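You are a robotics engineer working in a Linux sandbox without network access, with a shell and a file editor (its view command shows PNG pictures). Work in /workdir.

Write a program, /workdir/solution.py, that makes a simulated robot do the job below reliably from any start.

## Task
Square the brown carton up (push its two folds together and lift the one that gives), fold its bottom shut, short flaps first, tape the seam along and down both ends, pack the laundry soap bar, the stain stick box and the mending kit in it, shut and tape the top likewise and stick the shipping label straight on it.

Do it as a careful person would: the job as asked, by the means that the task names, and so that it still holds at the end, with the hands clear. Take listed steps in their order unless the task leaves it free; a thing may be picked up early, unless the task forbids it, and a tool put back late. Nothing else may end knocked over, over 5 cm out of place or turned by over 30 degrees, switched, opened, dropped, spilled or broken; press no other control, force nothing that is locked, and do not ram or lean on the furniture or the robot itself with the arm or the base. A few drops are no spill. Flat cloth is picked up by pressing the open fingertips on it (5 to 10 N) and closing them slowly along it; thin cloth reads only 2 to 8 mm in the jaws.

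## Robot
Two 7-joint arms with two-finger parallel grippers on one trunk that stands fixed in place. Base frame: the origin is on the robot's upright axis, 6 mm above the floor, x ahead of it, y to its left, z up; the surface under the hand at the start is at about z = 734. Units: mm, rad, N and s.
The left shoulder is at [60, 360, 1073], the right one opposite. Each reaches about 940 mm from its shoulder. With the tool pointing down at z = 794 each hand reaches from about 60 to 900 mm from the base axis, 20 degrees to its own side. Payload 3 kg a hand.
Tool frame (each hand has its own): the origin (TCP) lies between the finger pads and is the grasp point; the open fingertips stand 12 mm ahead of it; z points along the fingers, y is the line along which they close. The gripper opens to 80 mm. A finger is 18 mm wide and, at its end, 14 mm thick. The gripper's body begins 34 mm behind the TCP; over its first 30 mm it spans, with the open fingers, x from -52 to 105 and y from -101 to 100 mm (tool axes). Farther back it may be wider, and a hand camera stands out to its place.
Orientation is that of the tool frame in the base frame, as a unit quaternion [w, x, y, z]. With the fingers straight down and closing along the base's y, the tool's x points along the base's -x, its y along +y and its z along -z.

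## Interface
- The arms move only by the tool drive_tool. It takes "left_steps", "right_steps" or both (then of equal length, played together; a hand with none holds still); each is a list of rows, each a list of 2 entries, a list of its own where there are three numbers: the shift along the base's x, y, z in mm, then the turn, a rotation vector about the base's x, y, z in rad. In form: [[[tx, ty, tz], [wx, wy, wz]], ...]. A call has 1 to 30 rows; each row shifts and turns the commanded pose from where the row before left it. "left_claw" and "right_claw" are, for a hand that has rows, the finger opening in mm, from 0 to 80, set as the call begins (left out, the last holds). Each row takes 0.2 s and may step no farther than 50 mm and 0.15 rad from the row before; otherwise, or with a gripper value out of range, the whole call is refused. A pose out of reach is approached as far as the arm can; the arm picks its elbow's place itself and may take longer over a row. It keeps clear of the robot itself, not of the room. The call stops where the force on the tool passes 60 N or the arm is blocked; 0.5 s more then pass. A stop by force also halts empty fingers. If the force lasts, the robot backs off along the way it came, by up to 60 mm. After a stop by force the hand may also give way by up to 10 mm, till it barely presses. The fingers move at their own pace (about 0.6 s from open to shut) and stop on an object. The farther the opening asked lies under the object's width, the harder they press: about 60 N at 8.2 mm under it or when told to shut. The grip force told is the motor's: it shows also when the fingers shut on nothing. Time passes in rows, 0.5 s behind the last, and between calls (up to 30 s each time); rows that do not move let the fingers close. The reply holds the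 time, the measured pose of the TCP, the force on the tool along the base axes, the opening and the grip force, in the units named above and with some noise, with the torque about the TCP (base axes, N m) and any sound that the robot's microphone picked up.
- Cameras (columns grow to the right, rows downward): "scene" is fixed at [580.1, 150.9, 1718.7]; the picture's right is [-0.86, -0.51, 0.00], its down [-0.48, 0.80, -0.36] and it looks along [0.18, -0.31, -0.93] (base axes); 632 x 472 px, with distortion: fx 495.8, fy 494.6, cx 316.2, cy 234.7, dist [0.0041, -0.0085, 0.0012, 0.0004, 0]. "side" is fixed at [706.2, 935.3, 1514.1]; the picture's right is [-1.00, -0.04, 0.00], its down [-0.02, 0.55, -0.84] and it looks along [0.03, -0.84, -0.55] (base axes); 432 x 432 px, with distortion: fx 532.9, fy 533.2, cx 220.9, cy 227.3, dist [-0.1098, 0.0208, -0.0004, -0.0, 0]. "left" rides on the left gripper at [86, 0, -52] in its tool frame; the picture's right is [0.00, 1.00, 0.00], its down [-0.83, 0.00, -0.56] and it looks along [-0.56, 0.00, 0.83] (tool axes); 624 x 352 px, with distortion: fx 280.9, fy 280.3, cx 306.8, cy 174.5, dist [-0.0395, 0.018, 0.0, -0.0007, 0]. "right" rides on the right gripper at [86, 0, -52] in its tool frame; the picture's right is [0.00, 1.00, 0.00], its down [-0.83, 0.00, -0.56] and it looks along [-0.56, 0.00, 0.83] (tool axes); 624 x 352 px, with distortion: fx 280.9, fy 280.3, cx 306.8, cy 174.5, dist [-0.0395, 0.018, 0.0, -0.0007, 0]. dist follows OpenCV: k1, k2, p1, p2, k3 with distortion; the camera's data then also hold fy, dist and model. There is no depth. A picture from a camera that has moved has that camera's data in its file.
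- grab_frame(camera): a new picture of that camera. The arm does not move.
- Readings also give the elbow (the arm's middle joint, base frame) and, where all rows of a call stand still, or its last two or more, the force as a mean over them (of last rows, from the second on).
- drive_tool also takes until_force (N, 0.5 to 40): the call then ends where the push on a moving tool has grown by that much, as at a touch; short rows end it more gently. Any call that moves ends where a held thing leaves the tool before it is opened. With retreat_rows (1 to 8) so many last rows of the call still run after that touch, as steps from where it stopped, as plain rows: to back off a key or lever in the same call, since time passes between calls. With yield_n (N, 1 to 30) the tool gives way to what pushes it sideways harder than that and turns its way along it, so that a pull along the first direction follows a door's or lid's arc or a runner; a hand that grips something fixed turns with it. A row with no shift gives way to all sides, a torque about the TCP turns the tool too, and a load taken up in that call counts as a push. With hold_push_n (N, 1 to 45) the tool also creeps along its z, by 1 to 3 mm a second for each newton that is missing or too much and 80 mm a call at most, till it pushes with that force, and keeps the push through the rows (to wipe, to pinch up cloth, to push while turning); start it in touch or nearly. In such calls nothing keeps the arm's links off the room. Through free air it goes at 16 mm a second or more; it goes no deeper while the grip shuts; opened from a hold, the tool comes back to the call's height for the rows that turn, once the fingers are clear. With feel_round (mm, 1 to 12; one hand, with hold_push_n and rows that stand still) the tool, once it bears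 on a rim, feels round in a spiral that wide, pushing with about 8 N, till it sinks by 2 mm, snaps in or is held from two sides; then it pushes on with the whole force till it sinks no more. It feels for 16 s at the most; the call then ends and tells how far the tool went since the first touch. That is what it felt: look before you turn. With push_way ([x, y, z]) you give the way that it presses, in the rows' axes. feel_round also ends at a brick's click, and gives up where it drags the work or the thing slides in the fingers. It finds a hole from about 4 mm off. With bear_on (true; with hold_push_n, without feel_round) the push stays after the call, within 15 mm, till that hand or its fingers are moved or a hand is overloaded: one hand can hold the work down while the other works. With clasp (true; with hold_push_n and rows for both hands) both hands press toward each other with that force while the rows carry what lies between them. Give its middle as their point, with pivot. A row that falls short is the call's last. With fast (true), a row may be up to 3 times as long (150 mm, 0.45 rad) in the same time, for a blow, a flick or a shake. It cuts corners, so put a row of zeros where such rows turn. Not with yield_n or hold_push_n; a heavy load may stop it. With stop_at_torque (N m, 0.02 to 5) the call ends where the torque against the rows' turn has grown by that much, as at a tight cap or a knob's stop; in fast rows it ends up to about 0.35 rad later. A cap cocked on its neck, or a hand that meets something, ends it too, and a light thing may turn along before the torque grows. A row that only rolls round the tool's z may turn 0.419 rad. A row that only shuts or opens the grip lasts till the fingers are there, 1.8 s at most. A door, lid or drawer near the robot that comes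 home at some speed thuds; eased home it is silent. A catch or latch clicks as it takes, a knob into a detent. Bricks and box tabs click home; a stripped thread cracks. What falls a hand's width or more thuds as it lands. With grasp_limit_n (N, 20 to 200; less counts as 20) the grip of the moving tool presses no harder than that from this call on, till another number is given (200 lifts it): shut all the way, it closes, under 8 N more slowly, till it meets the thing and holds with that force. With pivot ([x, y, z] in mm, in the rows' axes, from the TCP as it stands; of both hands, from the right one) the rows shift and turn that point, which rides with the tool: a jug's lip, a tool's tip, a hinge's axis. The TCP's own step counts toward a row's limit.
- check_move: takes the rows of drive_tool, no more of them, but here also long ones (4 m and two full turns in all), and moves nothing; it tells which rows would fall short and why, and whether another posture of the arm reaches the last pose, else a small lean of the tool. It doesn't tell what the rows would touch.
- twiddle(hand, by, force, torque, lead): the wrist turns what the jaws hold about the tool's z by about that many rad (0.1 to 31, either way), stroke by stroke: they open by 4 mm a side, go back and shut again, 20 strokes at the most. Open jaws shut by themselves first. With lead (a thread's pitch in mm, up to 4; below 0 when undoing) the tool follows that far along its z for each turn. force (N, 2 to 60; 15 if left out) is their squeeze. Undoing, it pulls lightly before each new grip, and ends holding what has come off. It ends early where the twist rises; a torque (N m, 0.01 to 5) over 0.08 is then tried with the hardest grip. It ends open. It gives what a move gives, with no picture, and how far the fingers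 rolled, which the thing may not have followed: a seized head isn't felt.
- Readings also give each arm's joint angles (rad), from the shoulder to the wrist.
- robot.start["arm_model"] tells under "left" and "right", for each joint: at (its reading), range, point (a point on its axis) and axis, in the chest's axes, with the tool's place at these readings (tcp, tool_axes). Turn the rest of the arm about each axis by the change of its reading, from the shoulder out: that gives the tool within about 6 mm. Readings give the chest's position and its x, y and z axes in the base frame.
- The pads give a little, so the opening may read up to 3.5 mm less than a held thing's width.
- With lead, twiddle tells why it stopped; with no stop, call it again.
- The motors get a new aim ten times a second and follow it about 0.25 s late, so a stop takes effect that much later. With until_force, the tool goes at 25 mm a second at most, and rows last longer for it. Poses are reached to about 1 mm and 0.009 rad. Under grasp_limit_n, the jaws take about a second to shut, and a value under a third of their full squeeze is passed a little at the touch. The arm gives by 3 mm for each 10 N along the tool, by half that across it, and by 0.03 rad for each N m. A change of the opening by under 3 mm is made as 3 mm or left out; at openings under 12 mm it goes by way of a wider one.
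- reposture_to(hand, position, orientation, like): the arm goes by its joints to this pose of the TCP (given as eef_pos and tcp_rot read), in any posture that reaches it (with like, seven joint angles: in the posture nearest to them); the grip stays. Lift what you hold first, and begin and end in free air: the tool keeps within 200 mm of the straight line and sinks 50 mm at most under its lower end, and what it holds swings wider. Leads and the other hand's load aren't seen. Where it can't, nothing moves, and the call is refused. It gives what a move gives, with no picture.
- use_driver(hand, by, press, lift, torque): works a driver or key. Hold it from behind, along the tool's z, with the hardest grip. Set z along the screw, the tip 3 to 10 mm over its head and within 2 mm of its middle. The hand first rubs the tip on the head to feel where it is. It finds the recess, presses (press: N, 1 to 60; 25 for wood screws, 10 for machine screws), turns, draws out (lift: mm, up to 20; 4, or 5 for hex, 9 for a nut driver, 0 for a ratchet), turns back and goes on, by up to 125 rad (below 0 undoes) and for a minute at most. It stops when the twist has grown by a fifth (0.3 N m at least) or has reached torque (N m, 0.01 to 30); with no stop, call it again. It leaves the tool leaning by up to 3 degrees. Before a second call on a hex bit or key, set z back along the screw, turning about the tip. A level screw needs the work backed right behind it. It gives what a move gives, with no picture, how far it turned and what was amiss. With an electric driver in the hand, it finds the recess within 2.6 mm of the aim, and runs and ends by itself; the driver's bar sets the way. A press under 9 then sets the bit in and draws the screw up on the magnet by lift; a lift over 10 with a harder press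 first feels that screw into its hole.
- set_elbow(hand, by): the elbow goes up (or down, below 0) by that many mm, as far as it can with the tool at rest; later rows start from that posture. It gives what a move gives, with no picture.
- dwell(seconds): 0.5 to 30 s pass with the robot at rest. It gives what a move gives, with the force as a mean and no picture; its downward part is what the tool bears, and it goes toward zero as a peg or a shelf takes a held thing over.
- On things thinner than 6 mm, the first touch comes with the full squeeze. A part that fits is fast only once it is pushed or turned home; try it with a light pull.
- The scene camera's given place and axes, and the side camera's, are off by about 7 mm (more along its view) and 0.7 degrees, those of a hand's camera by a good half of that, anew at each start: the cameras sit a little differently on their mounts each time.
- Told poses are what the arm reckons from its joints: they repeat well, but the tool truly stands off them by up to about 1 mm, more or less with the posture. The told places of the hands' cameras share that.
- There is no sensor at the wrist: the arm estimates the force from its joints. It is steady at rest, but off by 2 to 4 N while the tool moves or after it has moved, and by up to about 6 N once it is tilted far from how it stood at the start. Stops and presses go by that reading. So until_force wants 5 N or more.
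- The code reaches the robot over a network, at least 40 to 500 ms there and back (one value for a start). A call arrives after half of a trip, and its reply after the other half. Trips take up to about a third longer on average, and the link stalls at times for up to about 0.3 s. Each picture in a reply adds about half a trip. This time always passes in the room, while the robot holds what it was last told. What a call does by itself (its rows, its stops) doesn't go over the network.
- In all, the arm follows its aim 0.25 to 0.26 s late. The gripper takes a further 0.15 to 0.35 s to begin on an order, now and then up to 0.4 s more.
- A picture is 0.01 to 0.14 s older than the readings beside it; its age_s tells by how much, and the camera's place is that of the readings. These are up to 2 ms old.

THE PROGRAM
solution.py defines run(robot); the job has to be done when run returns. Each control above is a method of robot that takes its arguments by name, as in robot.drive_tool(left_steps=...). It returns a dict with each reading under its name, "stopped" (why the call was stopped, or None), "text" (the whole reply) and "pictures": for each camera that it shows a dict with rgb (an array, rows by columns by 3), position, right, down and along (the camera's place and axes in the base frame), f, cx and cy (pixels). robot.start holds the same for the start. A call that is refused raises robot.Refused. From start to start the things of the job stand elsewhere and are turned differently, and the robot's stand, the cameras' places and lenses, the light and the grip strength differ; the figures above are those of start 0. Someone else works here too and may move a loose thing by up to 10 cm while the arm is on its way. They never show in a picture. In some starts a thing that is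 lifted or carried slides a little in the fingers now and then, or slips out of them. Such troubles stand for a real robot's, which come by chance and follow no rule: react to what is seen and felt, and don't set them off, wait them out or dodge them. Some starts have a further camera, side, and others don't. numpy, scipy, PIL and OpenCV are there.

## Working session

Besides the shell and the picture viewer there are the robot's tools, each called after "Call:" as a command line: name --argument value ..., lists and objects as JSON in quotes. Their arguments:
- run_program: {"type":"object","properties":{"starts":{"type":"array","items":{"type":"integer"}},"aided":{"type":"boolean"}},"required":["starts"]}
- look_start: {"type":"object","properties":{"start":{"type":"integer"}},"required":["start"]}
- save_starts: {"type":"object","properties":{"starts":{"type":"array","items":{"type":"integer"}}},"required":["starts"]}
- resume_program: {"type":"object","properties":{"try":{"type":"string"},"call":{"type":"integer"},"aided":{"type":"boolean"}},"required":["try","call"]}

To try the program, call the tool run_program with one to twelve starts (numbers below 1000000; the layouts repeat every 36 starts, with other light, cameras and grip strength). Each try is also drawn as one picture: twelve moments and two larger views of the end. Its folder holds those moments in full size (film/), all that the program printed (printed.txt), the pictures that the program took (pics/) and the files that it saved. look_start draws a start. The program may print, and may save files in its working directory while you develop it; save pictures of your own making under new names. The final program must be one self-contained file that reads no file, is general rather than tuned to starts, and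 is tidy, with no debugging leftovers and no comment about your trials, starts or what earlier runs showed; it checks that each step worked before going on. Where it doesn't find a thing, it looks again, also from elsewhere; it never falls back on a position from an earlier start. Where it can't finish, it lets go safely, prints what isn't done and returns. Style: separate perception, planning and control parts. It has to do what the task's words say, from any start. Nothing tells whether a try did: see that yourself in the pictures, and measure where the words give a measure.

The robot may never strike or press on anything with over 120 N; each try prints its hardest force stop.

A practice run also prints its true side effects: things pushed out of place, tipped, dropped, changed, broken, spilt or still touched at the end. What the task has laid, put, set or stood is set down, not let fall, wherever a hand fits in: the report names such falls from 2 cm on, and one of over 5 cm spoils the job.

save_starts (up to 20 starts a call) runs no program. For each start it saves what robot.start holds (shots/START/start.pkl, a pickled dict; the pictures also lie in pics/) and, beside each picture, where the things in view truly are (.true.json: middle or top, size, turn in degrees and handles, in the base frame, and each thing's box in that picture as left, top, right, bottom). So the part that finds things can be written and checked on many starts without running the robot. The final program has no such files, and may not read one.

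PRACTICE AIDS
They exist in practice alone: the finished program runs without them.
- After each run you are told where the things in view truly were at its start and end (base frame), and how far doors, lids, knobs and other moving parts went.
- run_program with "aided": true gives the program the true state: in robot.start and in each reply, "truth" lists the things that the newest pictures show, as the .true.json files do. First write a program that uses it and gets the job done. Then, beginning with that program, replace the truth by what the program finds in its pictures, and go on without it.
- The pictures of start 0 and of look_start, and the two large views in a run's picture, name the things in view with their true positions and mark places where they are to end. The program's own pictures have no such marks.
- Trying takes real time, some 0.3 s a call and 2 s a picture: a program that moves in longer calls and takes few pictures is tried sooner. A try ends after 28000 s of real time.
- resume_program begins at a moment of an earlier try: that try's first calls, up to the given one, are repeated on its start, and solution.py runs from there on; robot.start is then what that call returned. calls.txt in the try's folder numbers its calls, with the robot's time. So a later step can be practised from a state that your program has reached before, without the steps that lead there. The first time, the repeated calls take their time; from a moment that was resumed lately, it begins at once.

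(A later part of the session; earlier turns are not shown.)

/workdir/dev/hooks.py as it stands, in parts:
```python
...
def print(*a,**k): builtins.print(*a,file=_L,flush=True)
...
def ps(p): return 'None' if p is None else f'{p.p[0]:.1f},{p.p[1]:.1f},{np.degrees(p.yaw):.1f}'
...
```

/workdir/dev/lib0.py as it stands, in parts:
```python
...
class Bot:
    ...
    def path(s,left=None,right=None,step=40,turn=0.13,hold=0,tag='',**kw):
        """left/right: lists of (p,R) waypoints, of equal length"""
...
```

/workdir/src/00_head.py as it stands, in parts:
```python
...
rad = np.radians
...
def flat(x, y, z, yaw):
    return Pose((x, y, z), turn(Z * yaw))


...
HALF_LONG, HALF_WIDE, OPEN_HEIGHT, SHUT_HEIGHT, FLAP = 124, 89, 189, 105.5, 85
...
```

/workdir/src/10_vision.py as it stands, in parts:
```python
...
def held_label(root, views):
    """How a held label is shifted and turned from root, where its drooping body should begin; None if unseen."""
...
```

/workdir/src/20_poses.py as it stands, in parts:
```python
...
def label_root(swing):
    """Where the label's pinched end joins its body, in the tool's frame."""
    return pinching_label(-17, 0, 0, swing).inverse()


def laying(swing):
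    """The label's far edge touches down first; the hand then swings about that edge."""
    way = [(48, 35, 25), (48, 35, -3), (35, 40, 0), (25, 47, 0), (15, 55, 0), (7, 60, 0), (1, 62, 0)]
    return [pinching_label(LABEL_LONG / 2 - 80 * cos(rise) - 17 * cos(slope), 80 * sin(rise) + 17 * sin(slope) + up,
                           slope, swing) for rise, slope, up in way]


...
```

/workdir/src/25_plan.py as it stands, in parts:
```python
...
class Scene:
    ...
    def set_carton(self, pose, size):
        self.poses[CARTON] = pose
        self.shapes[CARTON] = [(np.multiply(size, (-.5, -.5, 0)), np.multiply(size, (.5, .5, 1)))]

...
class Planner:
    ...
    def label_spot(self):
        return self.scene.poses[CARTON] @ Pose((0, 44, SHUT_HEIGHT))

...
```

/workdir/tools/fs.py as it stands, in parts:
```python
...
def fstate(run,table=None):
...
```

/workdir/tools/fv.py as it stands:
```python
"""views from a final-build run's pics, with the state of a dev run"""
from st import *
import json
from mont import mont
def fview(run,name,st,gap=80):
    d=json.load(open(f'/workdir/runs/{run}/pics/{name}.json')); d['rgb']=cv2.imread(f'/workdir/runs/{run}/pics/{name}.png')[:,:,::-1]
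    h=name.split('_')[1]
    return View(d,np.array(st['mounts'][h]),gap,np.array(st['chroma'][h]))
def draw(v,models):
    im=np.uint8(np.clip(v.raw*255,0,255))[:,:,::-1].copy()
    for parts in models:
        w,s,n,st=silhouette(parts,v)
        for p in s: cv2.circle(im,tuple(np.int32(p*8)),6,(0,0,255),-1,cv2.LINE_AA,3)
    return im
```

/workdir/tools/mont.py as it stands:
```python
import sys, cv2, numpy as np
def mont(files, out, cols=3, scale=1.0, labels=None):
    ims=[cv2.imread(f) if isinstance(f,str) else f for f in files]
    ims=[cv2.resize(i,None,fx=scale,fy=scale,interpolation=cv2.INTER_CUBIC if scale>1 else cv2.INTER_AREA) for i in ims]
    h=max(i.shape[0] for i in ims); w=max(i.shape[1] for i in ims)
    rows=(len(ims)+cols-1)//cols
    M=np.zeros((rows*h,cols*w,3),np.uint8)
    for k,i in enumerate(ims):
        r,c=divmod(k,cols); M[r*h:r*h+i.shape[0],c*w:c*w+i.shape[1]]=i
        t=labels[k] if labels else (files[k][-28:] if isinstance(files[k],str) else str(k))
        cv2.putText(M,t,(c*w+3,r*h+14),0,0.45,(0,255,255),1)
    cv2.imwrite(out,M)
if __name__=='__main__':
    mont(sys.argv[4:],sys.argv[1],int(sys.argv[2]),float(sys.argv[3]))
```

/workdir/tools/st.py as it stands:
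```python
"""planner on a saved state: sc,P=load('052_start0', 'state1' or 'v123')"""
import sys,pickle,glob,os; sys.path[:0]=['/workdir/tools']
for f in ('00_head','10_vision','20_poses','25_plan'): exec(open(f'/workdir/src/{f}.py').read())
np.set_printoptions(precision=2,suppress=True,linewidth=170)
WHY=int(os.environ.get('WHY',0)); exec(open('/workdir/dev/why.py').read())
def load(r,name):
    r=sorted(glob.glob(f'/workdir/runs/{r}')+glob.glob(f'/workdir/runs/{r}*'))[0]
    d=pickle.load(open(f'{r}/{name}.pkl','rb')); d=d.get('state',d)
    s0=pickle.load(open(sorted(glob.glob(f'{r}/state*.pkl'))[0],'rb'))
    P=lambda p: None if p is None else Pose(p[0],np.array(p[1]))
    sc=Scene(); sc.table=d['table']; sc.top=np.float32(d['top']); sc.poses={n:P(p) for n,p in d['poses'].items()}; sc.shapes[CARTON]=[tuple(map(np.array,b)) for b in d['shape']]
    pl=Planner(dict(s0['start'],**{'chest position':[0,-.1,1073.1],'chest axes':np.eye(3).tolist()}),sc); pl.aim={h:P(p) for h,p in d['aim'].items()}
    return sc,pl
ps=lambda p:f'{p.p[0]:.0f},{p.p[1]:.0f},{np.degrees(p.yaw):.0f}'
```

Call:
resume_program --try "149_start2146" --call 508 --aided true

```text
start 2146: the program ran to its end; ended at 1282 s after 49 calls; force stops 0; side effects: none; picture: runs/150_start2146/film.png
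truly, at the start (base frame, mm): brown carton middle [626.0, -76.0, 745.0], turned -76.0 degrees; laundry soap bar middle [471.0, 73.0, 760.0], turned -154.0 degrees; brown carton inside top [583.0, -87.0, 832.0], turned -76.0 degrees; stain stick box middle [473.0, 149.0, 761.0], turned 6.0 degrees; mending kit middle [603.0, 148.0, 757.0], turned -82.0 degrees; shipping label middle [714.0, 144.0, 819.0], turned -81.0 degrees; brown carton back bottom flap middle [577.0, -264.0, 755.0], turned to 0.0 degrees (shut 90.0, open 0.0); brown carton back wall middle [668.0, -241.0, 755.0], turned to 178.0 degrees (shut 90.0, open 0.0); label feeder middle [740.0, 148.0, 781.0], turned -81.0 degrees; brown carton front bottom flap middle [535.0, -99.0, 745.0], turned to 0.0 degrees (shut 90.0, open 0.0); brown carton left bottom flap middle [530.0, -64.0, 752.0], turned to 0.0 degrees (shut 90.0, open 0.0); brown carton back top flap middle [759.0, -217.0, 755.0], turned to 0.0 degrees (shut 90.0, open 0.0); brown carton left wall middle [617.0, -42.0, 752.0], turned to 2.0 degrees (shut 90.0, open 0.0); brown carton front top flap middle [717.0, -53.0, 745.0], turned to 0.0 degrees (shut 90.0, open 0.0); brown carton left top flap middle [704.0, -20.0, 752.0], turned to 0.0 degrees (shut 90.0, open 0.0); blue tape gun middle [746.0, -549.0, 772.0], turned -3.0 degrees
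truly, at the end (base frame, mm): brown carton middle [687.0, 24.0, 796.0], turned -10.0 degrees; laundry soap bar middle [692.0, -76.0, 766.0], turned -100.0 degrees; brown carton inside top [671.0, -61.0, 751.0], turned -10.0 degrees; stain stick box middle [644.0, -85.0, 767.0], turned 80.0 degrees; mending kit middle [663.0, -97.0, 799.0], turned 80.0 degrees; shipping label middle [679.0, -16.0, 848.0], turned -99.0 degrees; brown carton left top flap middle [597.0, -46.0, 841.0], turned to 91.8 degrees (shut 90.0, open 0.0); brown carton back top flap middle [669.0, -105.0, 846.0], turned to 90.2 degrees (shut 90.0, open 0.0); brown carton front top flap middle [679.0, -18.0, 846.0], turned to 90.2 degrees (shut 90.0, open 0.0); brown carton back wall middle [662.0, -148.0, 796.0], turned to 92.2 degrees (shut 90.0, open 0.0); brown carton left wall middle [554.0, -40.0, 796.0], turned to 87.8 degrees (shut 90.0, open 0.0); brown carton right top flap middle [751.0, -77.0, 843.0], turned to 90.1 degrees (shut 90.0, open 0.0); label feeder middle [739.0, 148.0, 781.0], turned -81.0 degrees; brown carton left bottom flap middle [597.0, -46.0, 749.0], turned to 89.7 degrees (shut 90.0, open 0.0); brown carton back bottom flap middle [669.0, -105.0, 745.0], turned to 90.0 degrees (shut 90.0, open 0.0); brown carton front bottom flap middle [679.0, -18.0, 745.0], turned to 90.0 degrees (shut 90.0, open 0.0)
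truly, parts that move: brown carton back bottom flap turns from 90 (shut) to 0 (open) degrees: 0 at the start, 0 to 90.3 on the way, 90 at the end; brown carton back wall turns from 90 (shut) to 0 (open) degrees: 178 at the start, 45 to 178 on the way, 92.2 at the end; brown carton front bottom flap turns from 90 (shut) to 0 (open) degrees: 0 at the start, -0.2 to 90.3 on the way, 90 at the end; brown carton left bottom flap turns from 90 (shut) to 0 (open) degrees: 0 at the start, 0 to 151.6 on the way, 89.7 at the end; brown carton back top flap turns from 90 (shut) to 0 (open) degrees: 0 at the start, -0.3 to 90.3 on the way, 90.2 at the end; brown carton left wall turns from 90 (shut) to 0 (open) degrees: 2 at the start, 2 to 135 on the way, 87.8 at the end; brown carton front top flap turns from 90 (shut) to 0 (open) degrees: 0 at the start, -0.1 to 90.3 on the way, 90.2 at the end; brown carton left top flap turns from 90 (shut) to 0 (open) degrees: 0 at the start, 0 to 153.3 on the way, 91.8 at the end
ALL DONE sim 1282s real 132s
```

```bash
cd /workdir && ./build final; grep -a . runs/150_start2146/log.txt | sed 's/ q[-0-9.,]*//g' | grep -av "^ *T \|PIC" | cut -c1-170 | head -40; grep -a "^ *T " runs/150_start2146/log.txt | cut -c1-330;  cat > /tmp/t.py <<'E'
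from fs import *
sc,P,V=fstate('149_start2146',table=743.)
import json
# orig run: where the left hand was and what the held label fit gave
c=flat(668,-59,sc.table,rad(-9)); sc.set_carton(c,(2*HALF_LONG,2*HALF_WIDE,SHUT_HEIGHT))
for sw in (-10,-5,0):
  root=P.label_spot()@laying(sw)[0]@label_root(sw)
  s=held_label(root,[V('566_right')]); print(sw,s and ps(s))
E
./py /tmp/t.py; ./py tools/mont.py /tmp/m.png 2 1 runs/149_start2146/pics/566_right.png $(ls runs/150_start2146/v5*.png | sed -n 2p)
```

```text
=== STEP 11 stick the label on call 508 real 0s cpu 1s
[509] 1202s _cross<travel  |r 543,-209,1105 F-0,-1,0 g80.0
[510] 1204s travel<look  |r 542,-209,1105 F-0,-1,0 g80.0
     fit_standing -> (674.0,-58.8,-9.6 -1.32 []) 
[512] 1209s _cross<travel  |l 661,-10,998 F-1,4,-2 g0.2/63.2 |r 380,-600,1073 F-1,-1,-0 g80.0
[513] 1212s travel<bring_label  |l 662,-11,950 F-3,0,1 g0.2/62.9 |r 380,-600,1073 F-1,-1,0 g80.0
[514] 1216s _cross<travel  |r 710,-97,1131 F-1,-1,0 g80.0
[515] 1217s travel<look  |r 710,-96,1131 F-1,-1,0 g80.0
     held_label -> 0.4,-1.3,-5.9 
[517] 1223s lay_label<stick_label  |l 645,-10,876 F0,1,2 g0.2/63.0
     steadying_beside -> (100 45) 
[519] 1226s _cross<travel  |r 739,-152,901 F1,-2,-0 g80.0
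[520] 1227s travel<lay_label  |r 739,-152,901 F1,-2,-1 g80.0
[522] 1230s lay_label<stick_label  |r 740,-152,862 F2,-2,20 g80.0
[524] 1232s jaws<lay_label  |l 644,-10,877 F-1,3,1 g14.3
[526] 1238s lay_label<stick_label  |l 601,-1,885 F-1,1,0 g14.3
[528] 1240s lay_label<stick_label  |l 601,-1,885 F-1,1,0 g14.3
[530] 1242s jaws<lay_label  |l 601,-1,885 F-1,3,0 g0.0/28.3
[532] 1244s lay_label<stick_label  |l 601,-1,934 F-0,2,-1 g0.0/28.4 |r 738,-152,902 F0,-0,-1 g80.0
[534] 1247s _cross<travel  |l 549,92,1107 F-1,0,1 g0.0/28.8 |r 548,-208,1105 F-2,-0,-0 g80.0
[535] 1248s travel<look  |l 549,92,1107 F-1,0,0 g0.0/28.6 |r 548,-208,1105 F-1,-0,-0 g80.0
[536] 1250s travel<look  |l 548,91,1106 F-1,-0,1 g0.0/28.5 |r 548,-208,1105 F-1,-0,-0 g80.0
     fit_standing -> (672.9,-59.5,-10.1 -1.91 []) 
     laid_label -> 676.0,-13.5,-9.0 
[539] 1252s jaws<stick_label  |l 548,91,1106 F-1,-0,1 g80.0
     smoothing -> (left 0) 
[540] 1256s _cross<travel  |l 713,-18,905 F-1,0,-0 g24.4 |r 379,-599,1072 F-1,-0,-1 g80.0
[541] 1258s travel<smooth_label  |l 713,-19,905 F-0,0,-0 g24.4 |r 378,-599,1072 F-1,-0,-1 g80.0
[542] 1259s smooth_label<stick_label  |l 713,-19,886 F-1,2,1 g24.4
[543] 1261s smooth_label<stick_label  |l 714,-19,861 F-3,1,9 g24.4
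[544] 1262s smooth_label<stick_label  |l 714,-19,885 F0,-0,0 g24.4
[545] 1264s smooth_label<stick_label  |l 676,-13,885 F1,2,1 g24.4
[546] 1266s smooth_label<stick_label  |l 676,-13,861 F-3,3,10 g24.4
[547] 1267s smooth_label<stick_label  |l 676,-13,885 F0,1,1 g24.4
[548] 1268s smooth_label<stick_label  |l 650,-9,884 F1,0,0 g24.4
[549] 1270s smooth_label<stick_label  |l 652,-9,861 F-3,2,9 g24.4/0.8
[550] 1271s smooth_label<stick_label  |l 651,-9,884 F-1,1,-1 g24.4
[551] 1272s smooth_label<stick_label  |l 631,-6,885 F-0,1,-2 g24.4
[552] 1274s smooth_label<stick_label  |l 632,-6,861 F-3,4,10 g24.6/0.6
[553] 1275s smooth_label<stick_label  |l 632,-6,885 F1,-0,-1 g24.4
      T carto:686,25,796/-10/t90 soap:692,-75,766/-99/t5 stick:644,-84,767/81/t8 kit:663,-96,799/80/t4 label:688,-17,865/-99 bb=90 fb=90 lb=90 bt=90 ft=90 lt=92 rt=90 bw=92 lw=88 rw=88
      T carto:686,25,796/-10/t90 soap:692,-75,766/-99/t5 stick:644,-84,767/81/t8 kit:663,-96,799/81/t4 label:688,-17,865/-99 bb=90 fb=90 lb=90 bt=90 ft=90 lt=92 rt=90 bw=92 lw=88 rw=88
      T carto:686,25,796/-10/t90 soap:692,-75,766/-99/t5 stick:644,-84,767/81/t8 kit:663,-96,799/81/t4 label:688,-17,865/-99 bb=90 fb=90 lb=90 bt=90 ft=90 lt=92 rt=90 bw=92 lw=88 rw=88
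      T carto:686,25,796/-10/t90 soap:692,-75,766/-99/t5 stick:644,-84,767/81/t8 kit:663,-96,799/81/t4 label:685,-16,864/-99 bb=90 fb=90 lb=90 bt=90 ft=90 lt=92 rt=90 bw=92 lw=88 rw=88
      T carto:686,25,796/-10/t90 soap:692,-75,766/-99/t5 stick:644,-84,767/81/t8 kit:663,-96,799/81/t4 label:679,-15,848/-99 bb=90 fb=90 lb=90 bt=90 ft=90 lt=92 rt=90 bw=92 lw=88 rw=88
      T carto:686,25,796/-10/t90 soap:692,-75,766/-99/t5 stick:644,-84,767/81/t8 kit:663,-96,799/81/t4 label:679,-15,848/-99 bb=90 fb=90 lb=90 bt=90 ft=90 lt=92 rt=90 bw=92 lw=88 rw=88
      T carto:686,25,796/-10/t90 soap:692,-75,766/-99/t5 stick:644,-84,767/81/t8 kit:663,-96,799/81/t4 label:679,-15,848/-99 bb=90 fb=90 lb=90 bt=90 ft=90 lt=92 rt=90 bw=92 lw=88 rw=88
      T carto:685,25,796/-10/t90 soap:691,-76,766/-100/t5 stick:643,-84,767/80/t8 kit:662,-96,799/80/t4 label:678,-15,848/-99 bb=90 fb=90 lb=90 bt=90 ft=90 lt=92 rt=90 bw=92 lw=88 rw=88
-10 5,2,-2
-5 5,2,-2
0 5,2,-2
```

View /tmp/m.png

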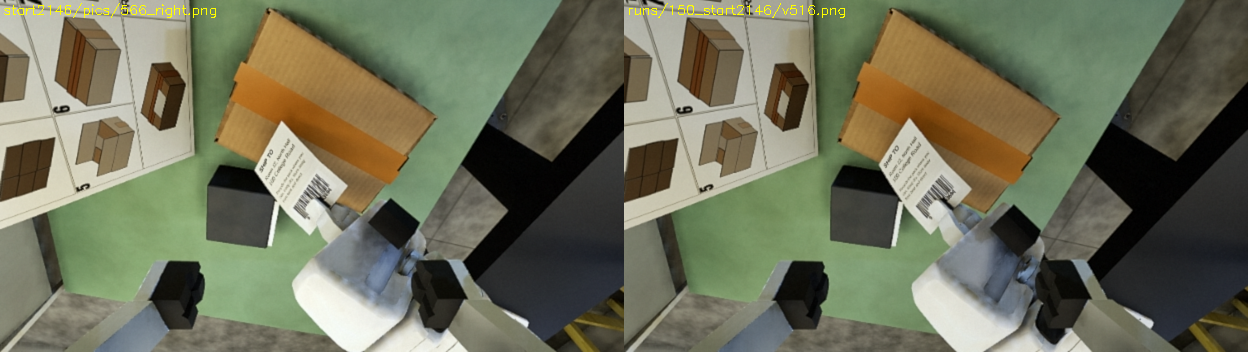

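```bash
cd /workdir && cat > /tmp/c.py <<'E'
import glob,os,collections
out=collections.defaultdict(list)
for r in sorted(glob.glob('runs/1[0-9][0-9]_start2*')):
    if not os.path.isdir(r+'/pics') or os.path.exists(r+'/log.txt'): continue
    fs=sorted((int(f.split('_')[0]),f.split('_')[1][0]) for f in os.listdir(r+'/pics') if f.endswith('.png') and not f.startswith('000'))
    hits=[i for i in range(1,len(fs)-4) if [f[1] for f in fs[i:i+5]]==list('lrrrl') and fs[i+1][0]==fs[i][0]+1 and fs[i+3][0]-fs[i][0]<11 and fs[i+4][0]-fs[i][0]<17]
    if not hits: continue
    tail=''.join(f[1] for f in fs[hits[-1]+4:]); p=open(r+'/printed.txt').read().strip()[:40]
    out[(tail[:40],p)].append(r[5:8]+':'+r[-4:])
for k,v in out.items(): print(k,len(v),v[:6])
E
./py /tmp/c.py; for f in $(grep -al "laid_label -> None" runs/{09,1}*/log.txt); do echo $f $(grep -a "laid_label\|ALL DONE\|FAILED" $f | cut -c1-44 | tr -s ' \n' ' '); done
```

```text
('lrrlrlr', '') 82 ['110:2040', '110:2041', '110:2043', '110:2044', '110:2045', '110:2046']
('lrrlrlrr', '') 1 ['110:2042']
('lrrlrrrlrlr', '') 1 ['110:2047']
('lrrrlrlr', '') 1 ['110:2050']
('llllll', 'Stopped: a hand fell short of its goal. ') 1 ['115:2061']
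('lrrrllllll', 'Stopped: the shipping label was not foun') 2 ['125:2079', '125:2082']
('l', 'Stopped: stopped in row 3 (left hand): t') 1 ['136:2100']
('lll', 'Stopped: stopped in row 16 (left hand): ') 1 ['142:2126']
('lrrlrlr', 'Stopped: the label is not seen lying str') 1 ['149:2146']
runs/091_start27/log.txt laid_label -> None laid_label -> None laid_label -> None laid_label -> None FAILED step 11 call 630: Stopped stopped in
runs/092_start27/log.txt laid_label -> None laid_label -> 700.0,-52.3,-9.2 laid_label -> 700.1,-52.5,-9.3
```

```bash
cd /workdir && ./build final && cp -r src bak/src_151 && cp solution.py bak/solution_151.py && awk 'length>120' solution.py | wc -l; grep -n "print(\|open(\|truth\|pickle\|imwrite" solution.py; grep -n "^import\|^from" solution.py; python3 - <<'E'
import ast,re,collections
s=open('/workdir/solution.py').read(); t=ast.parse(s)
words=collections.Counter(re.findall(r'\w+',s))
names=[n.name for n in ast.walk(t) if isinstance(n,(ast.FunctionDef,ast.ClassDef))]+[x.id for n in t.body if isinstance(n,ast.Assign) for x in ast.walk(n.targets[0]) if isinstance(x,ast.Name)]
print('unused',[n for n in names if words[n]==1 and not n.startswith('__')])
E
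```

```text
0
1050:    def in_the_open(self, point):
1376:    def _footprint(self, *poses):
1521:            strokes = [self._footprint(pose),
1572:            return [self._footprint(pose)] + self._short_flap_strokes(pose, SHUT_HEIGHT) + [Stroke(hand, inside, 50)]
1607:            plan = self.choose(ways, lambda way: [self._footprint(*way[1:-1])], obstacles, cost_of)
2871:            print(f"Stopped: {trouble}. Not done: " + "; ".join(name for name, _ in steps[done:]) + ".")
7:import contextlib
8:import itertools
9:import re
10:from collections import namedtuple
12:import cv2
13:import numpy as np
14:from scipy.optimize import least_squares
15:from scipy.spatial.transform import Rotation
unused []
```

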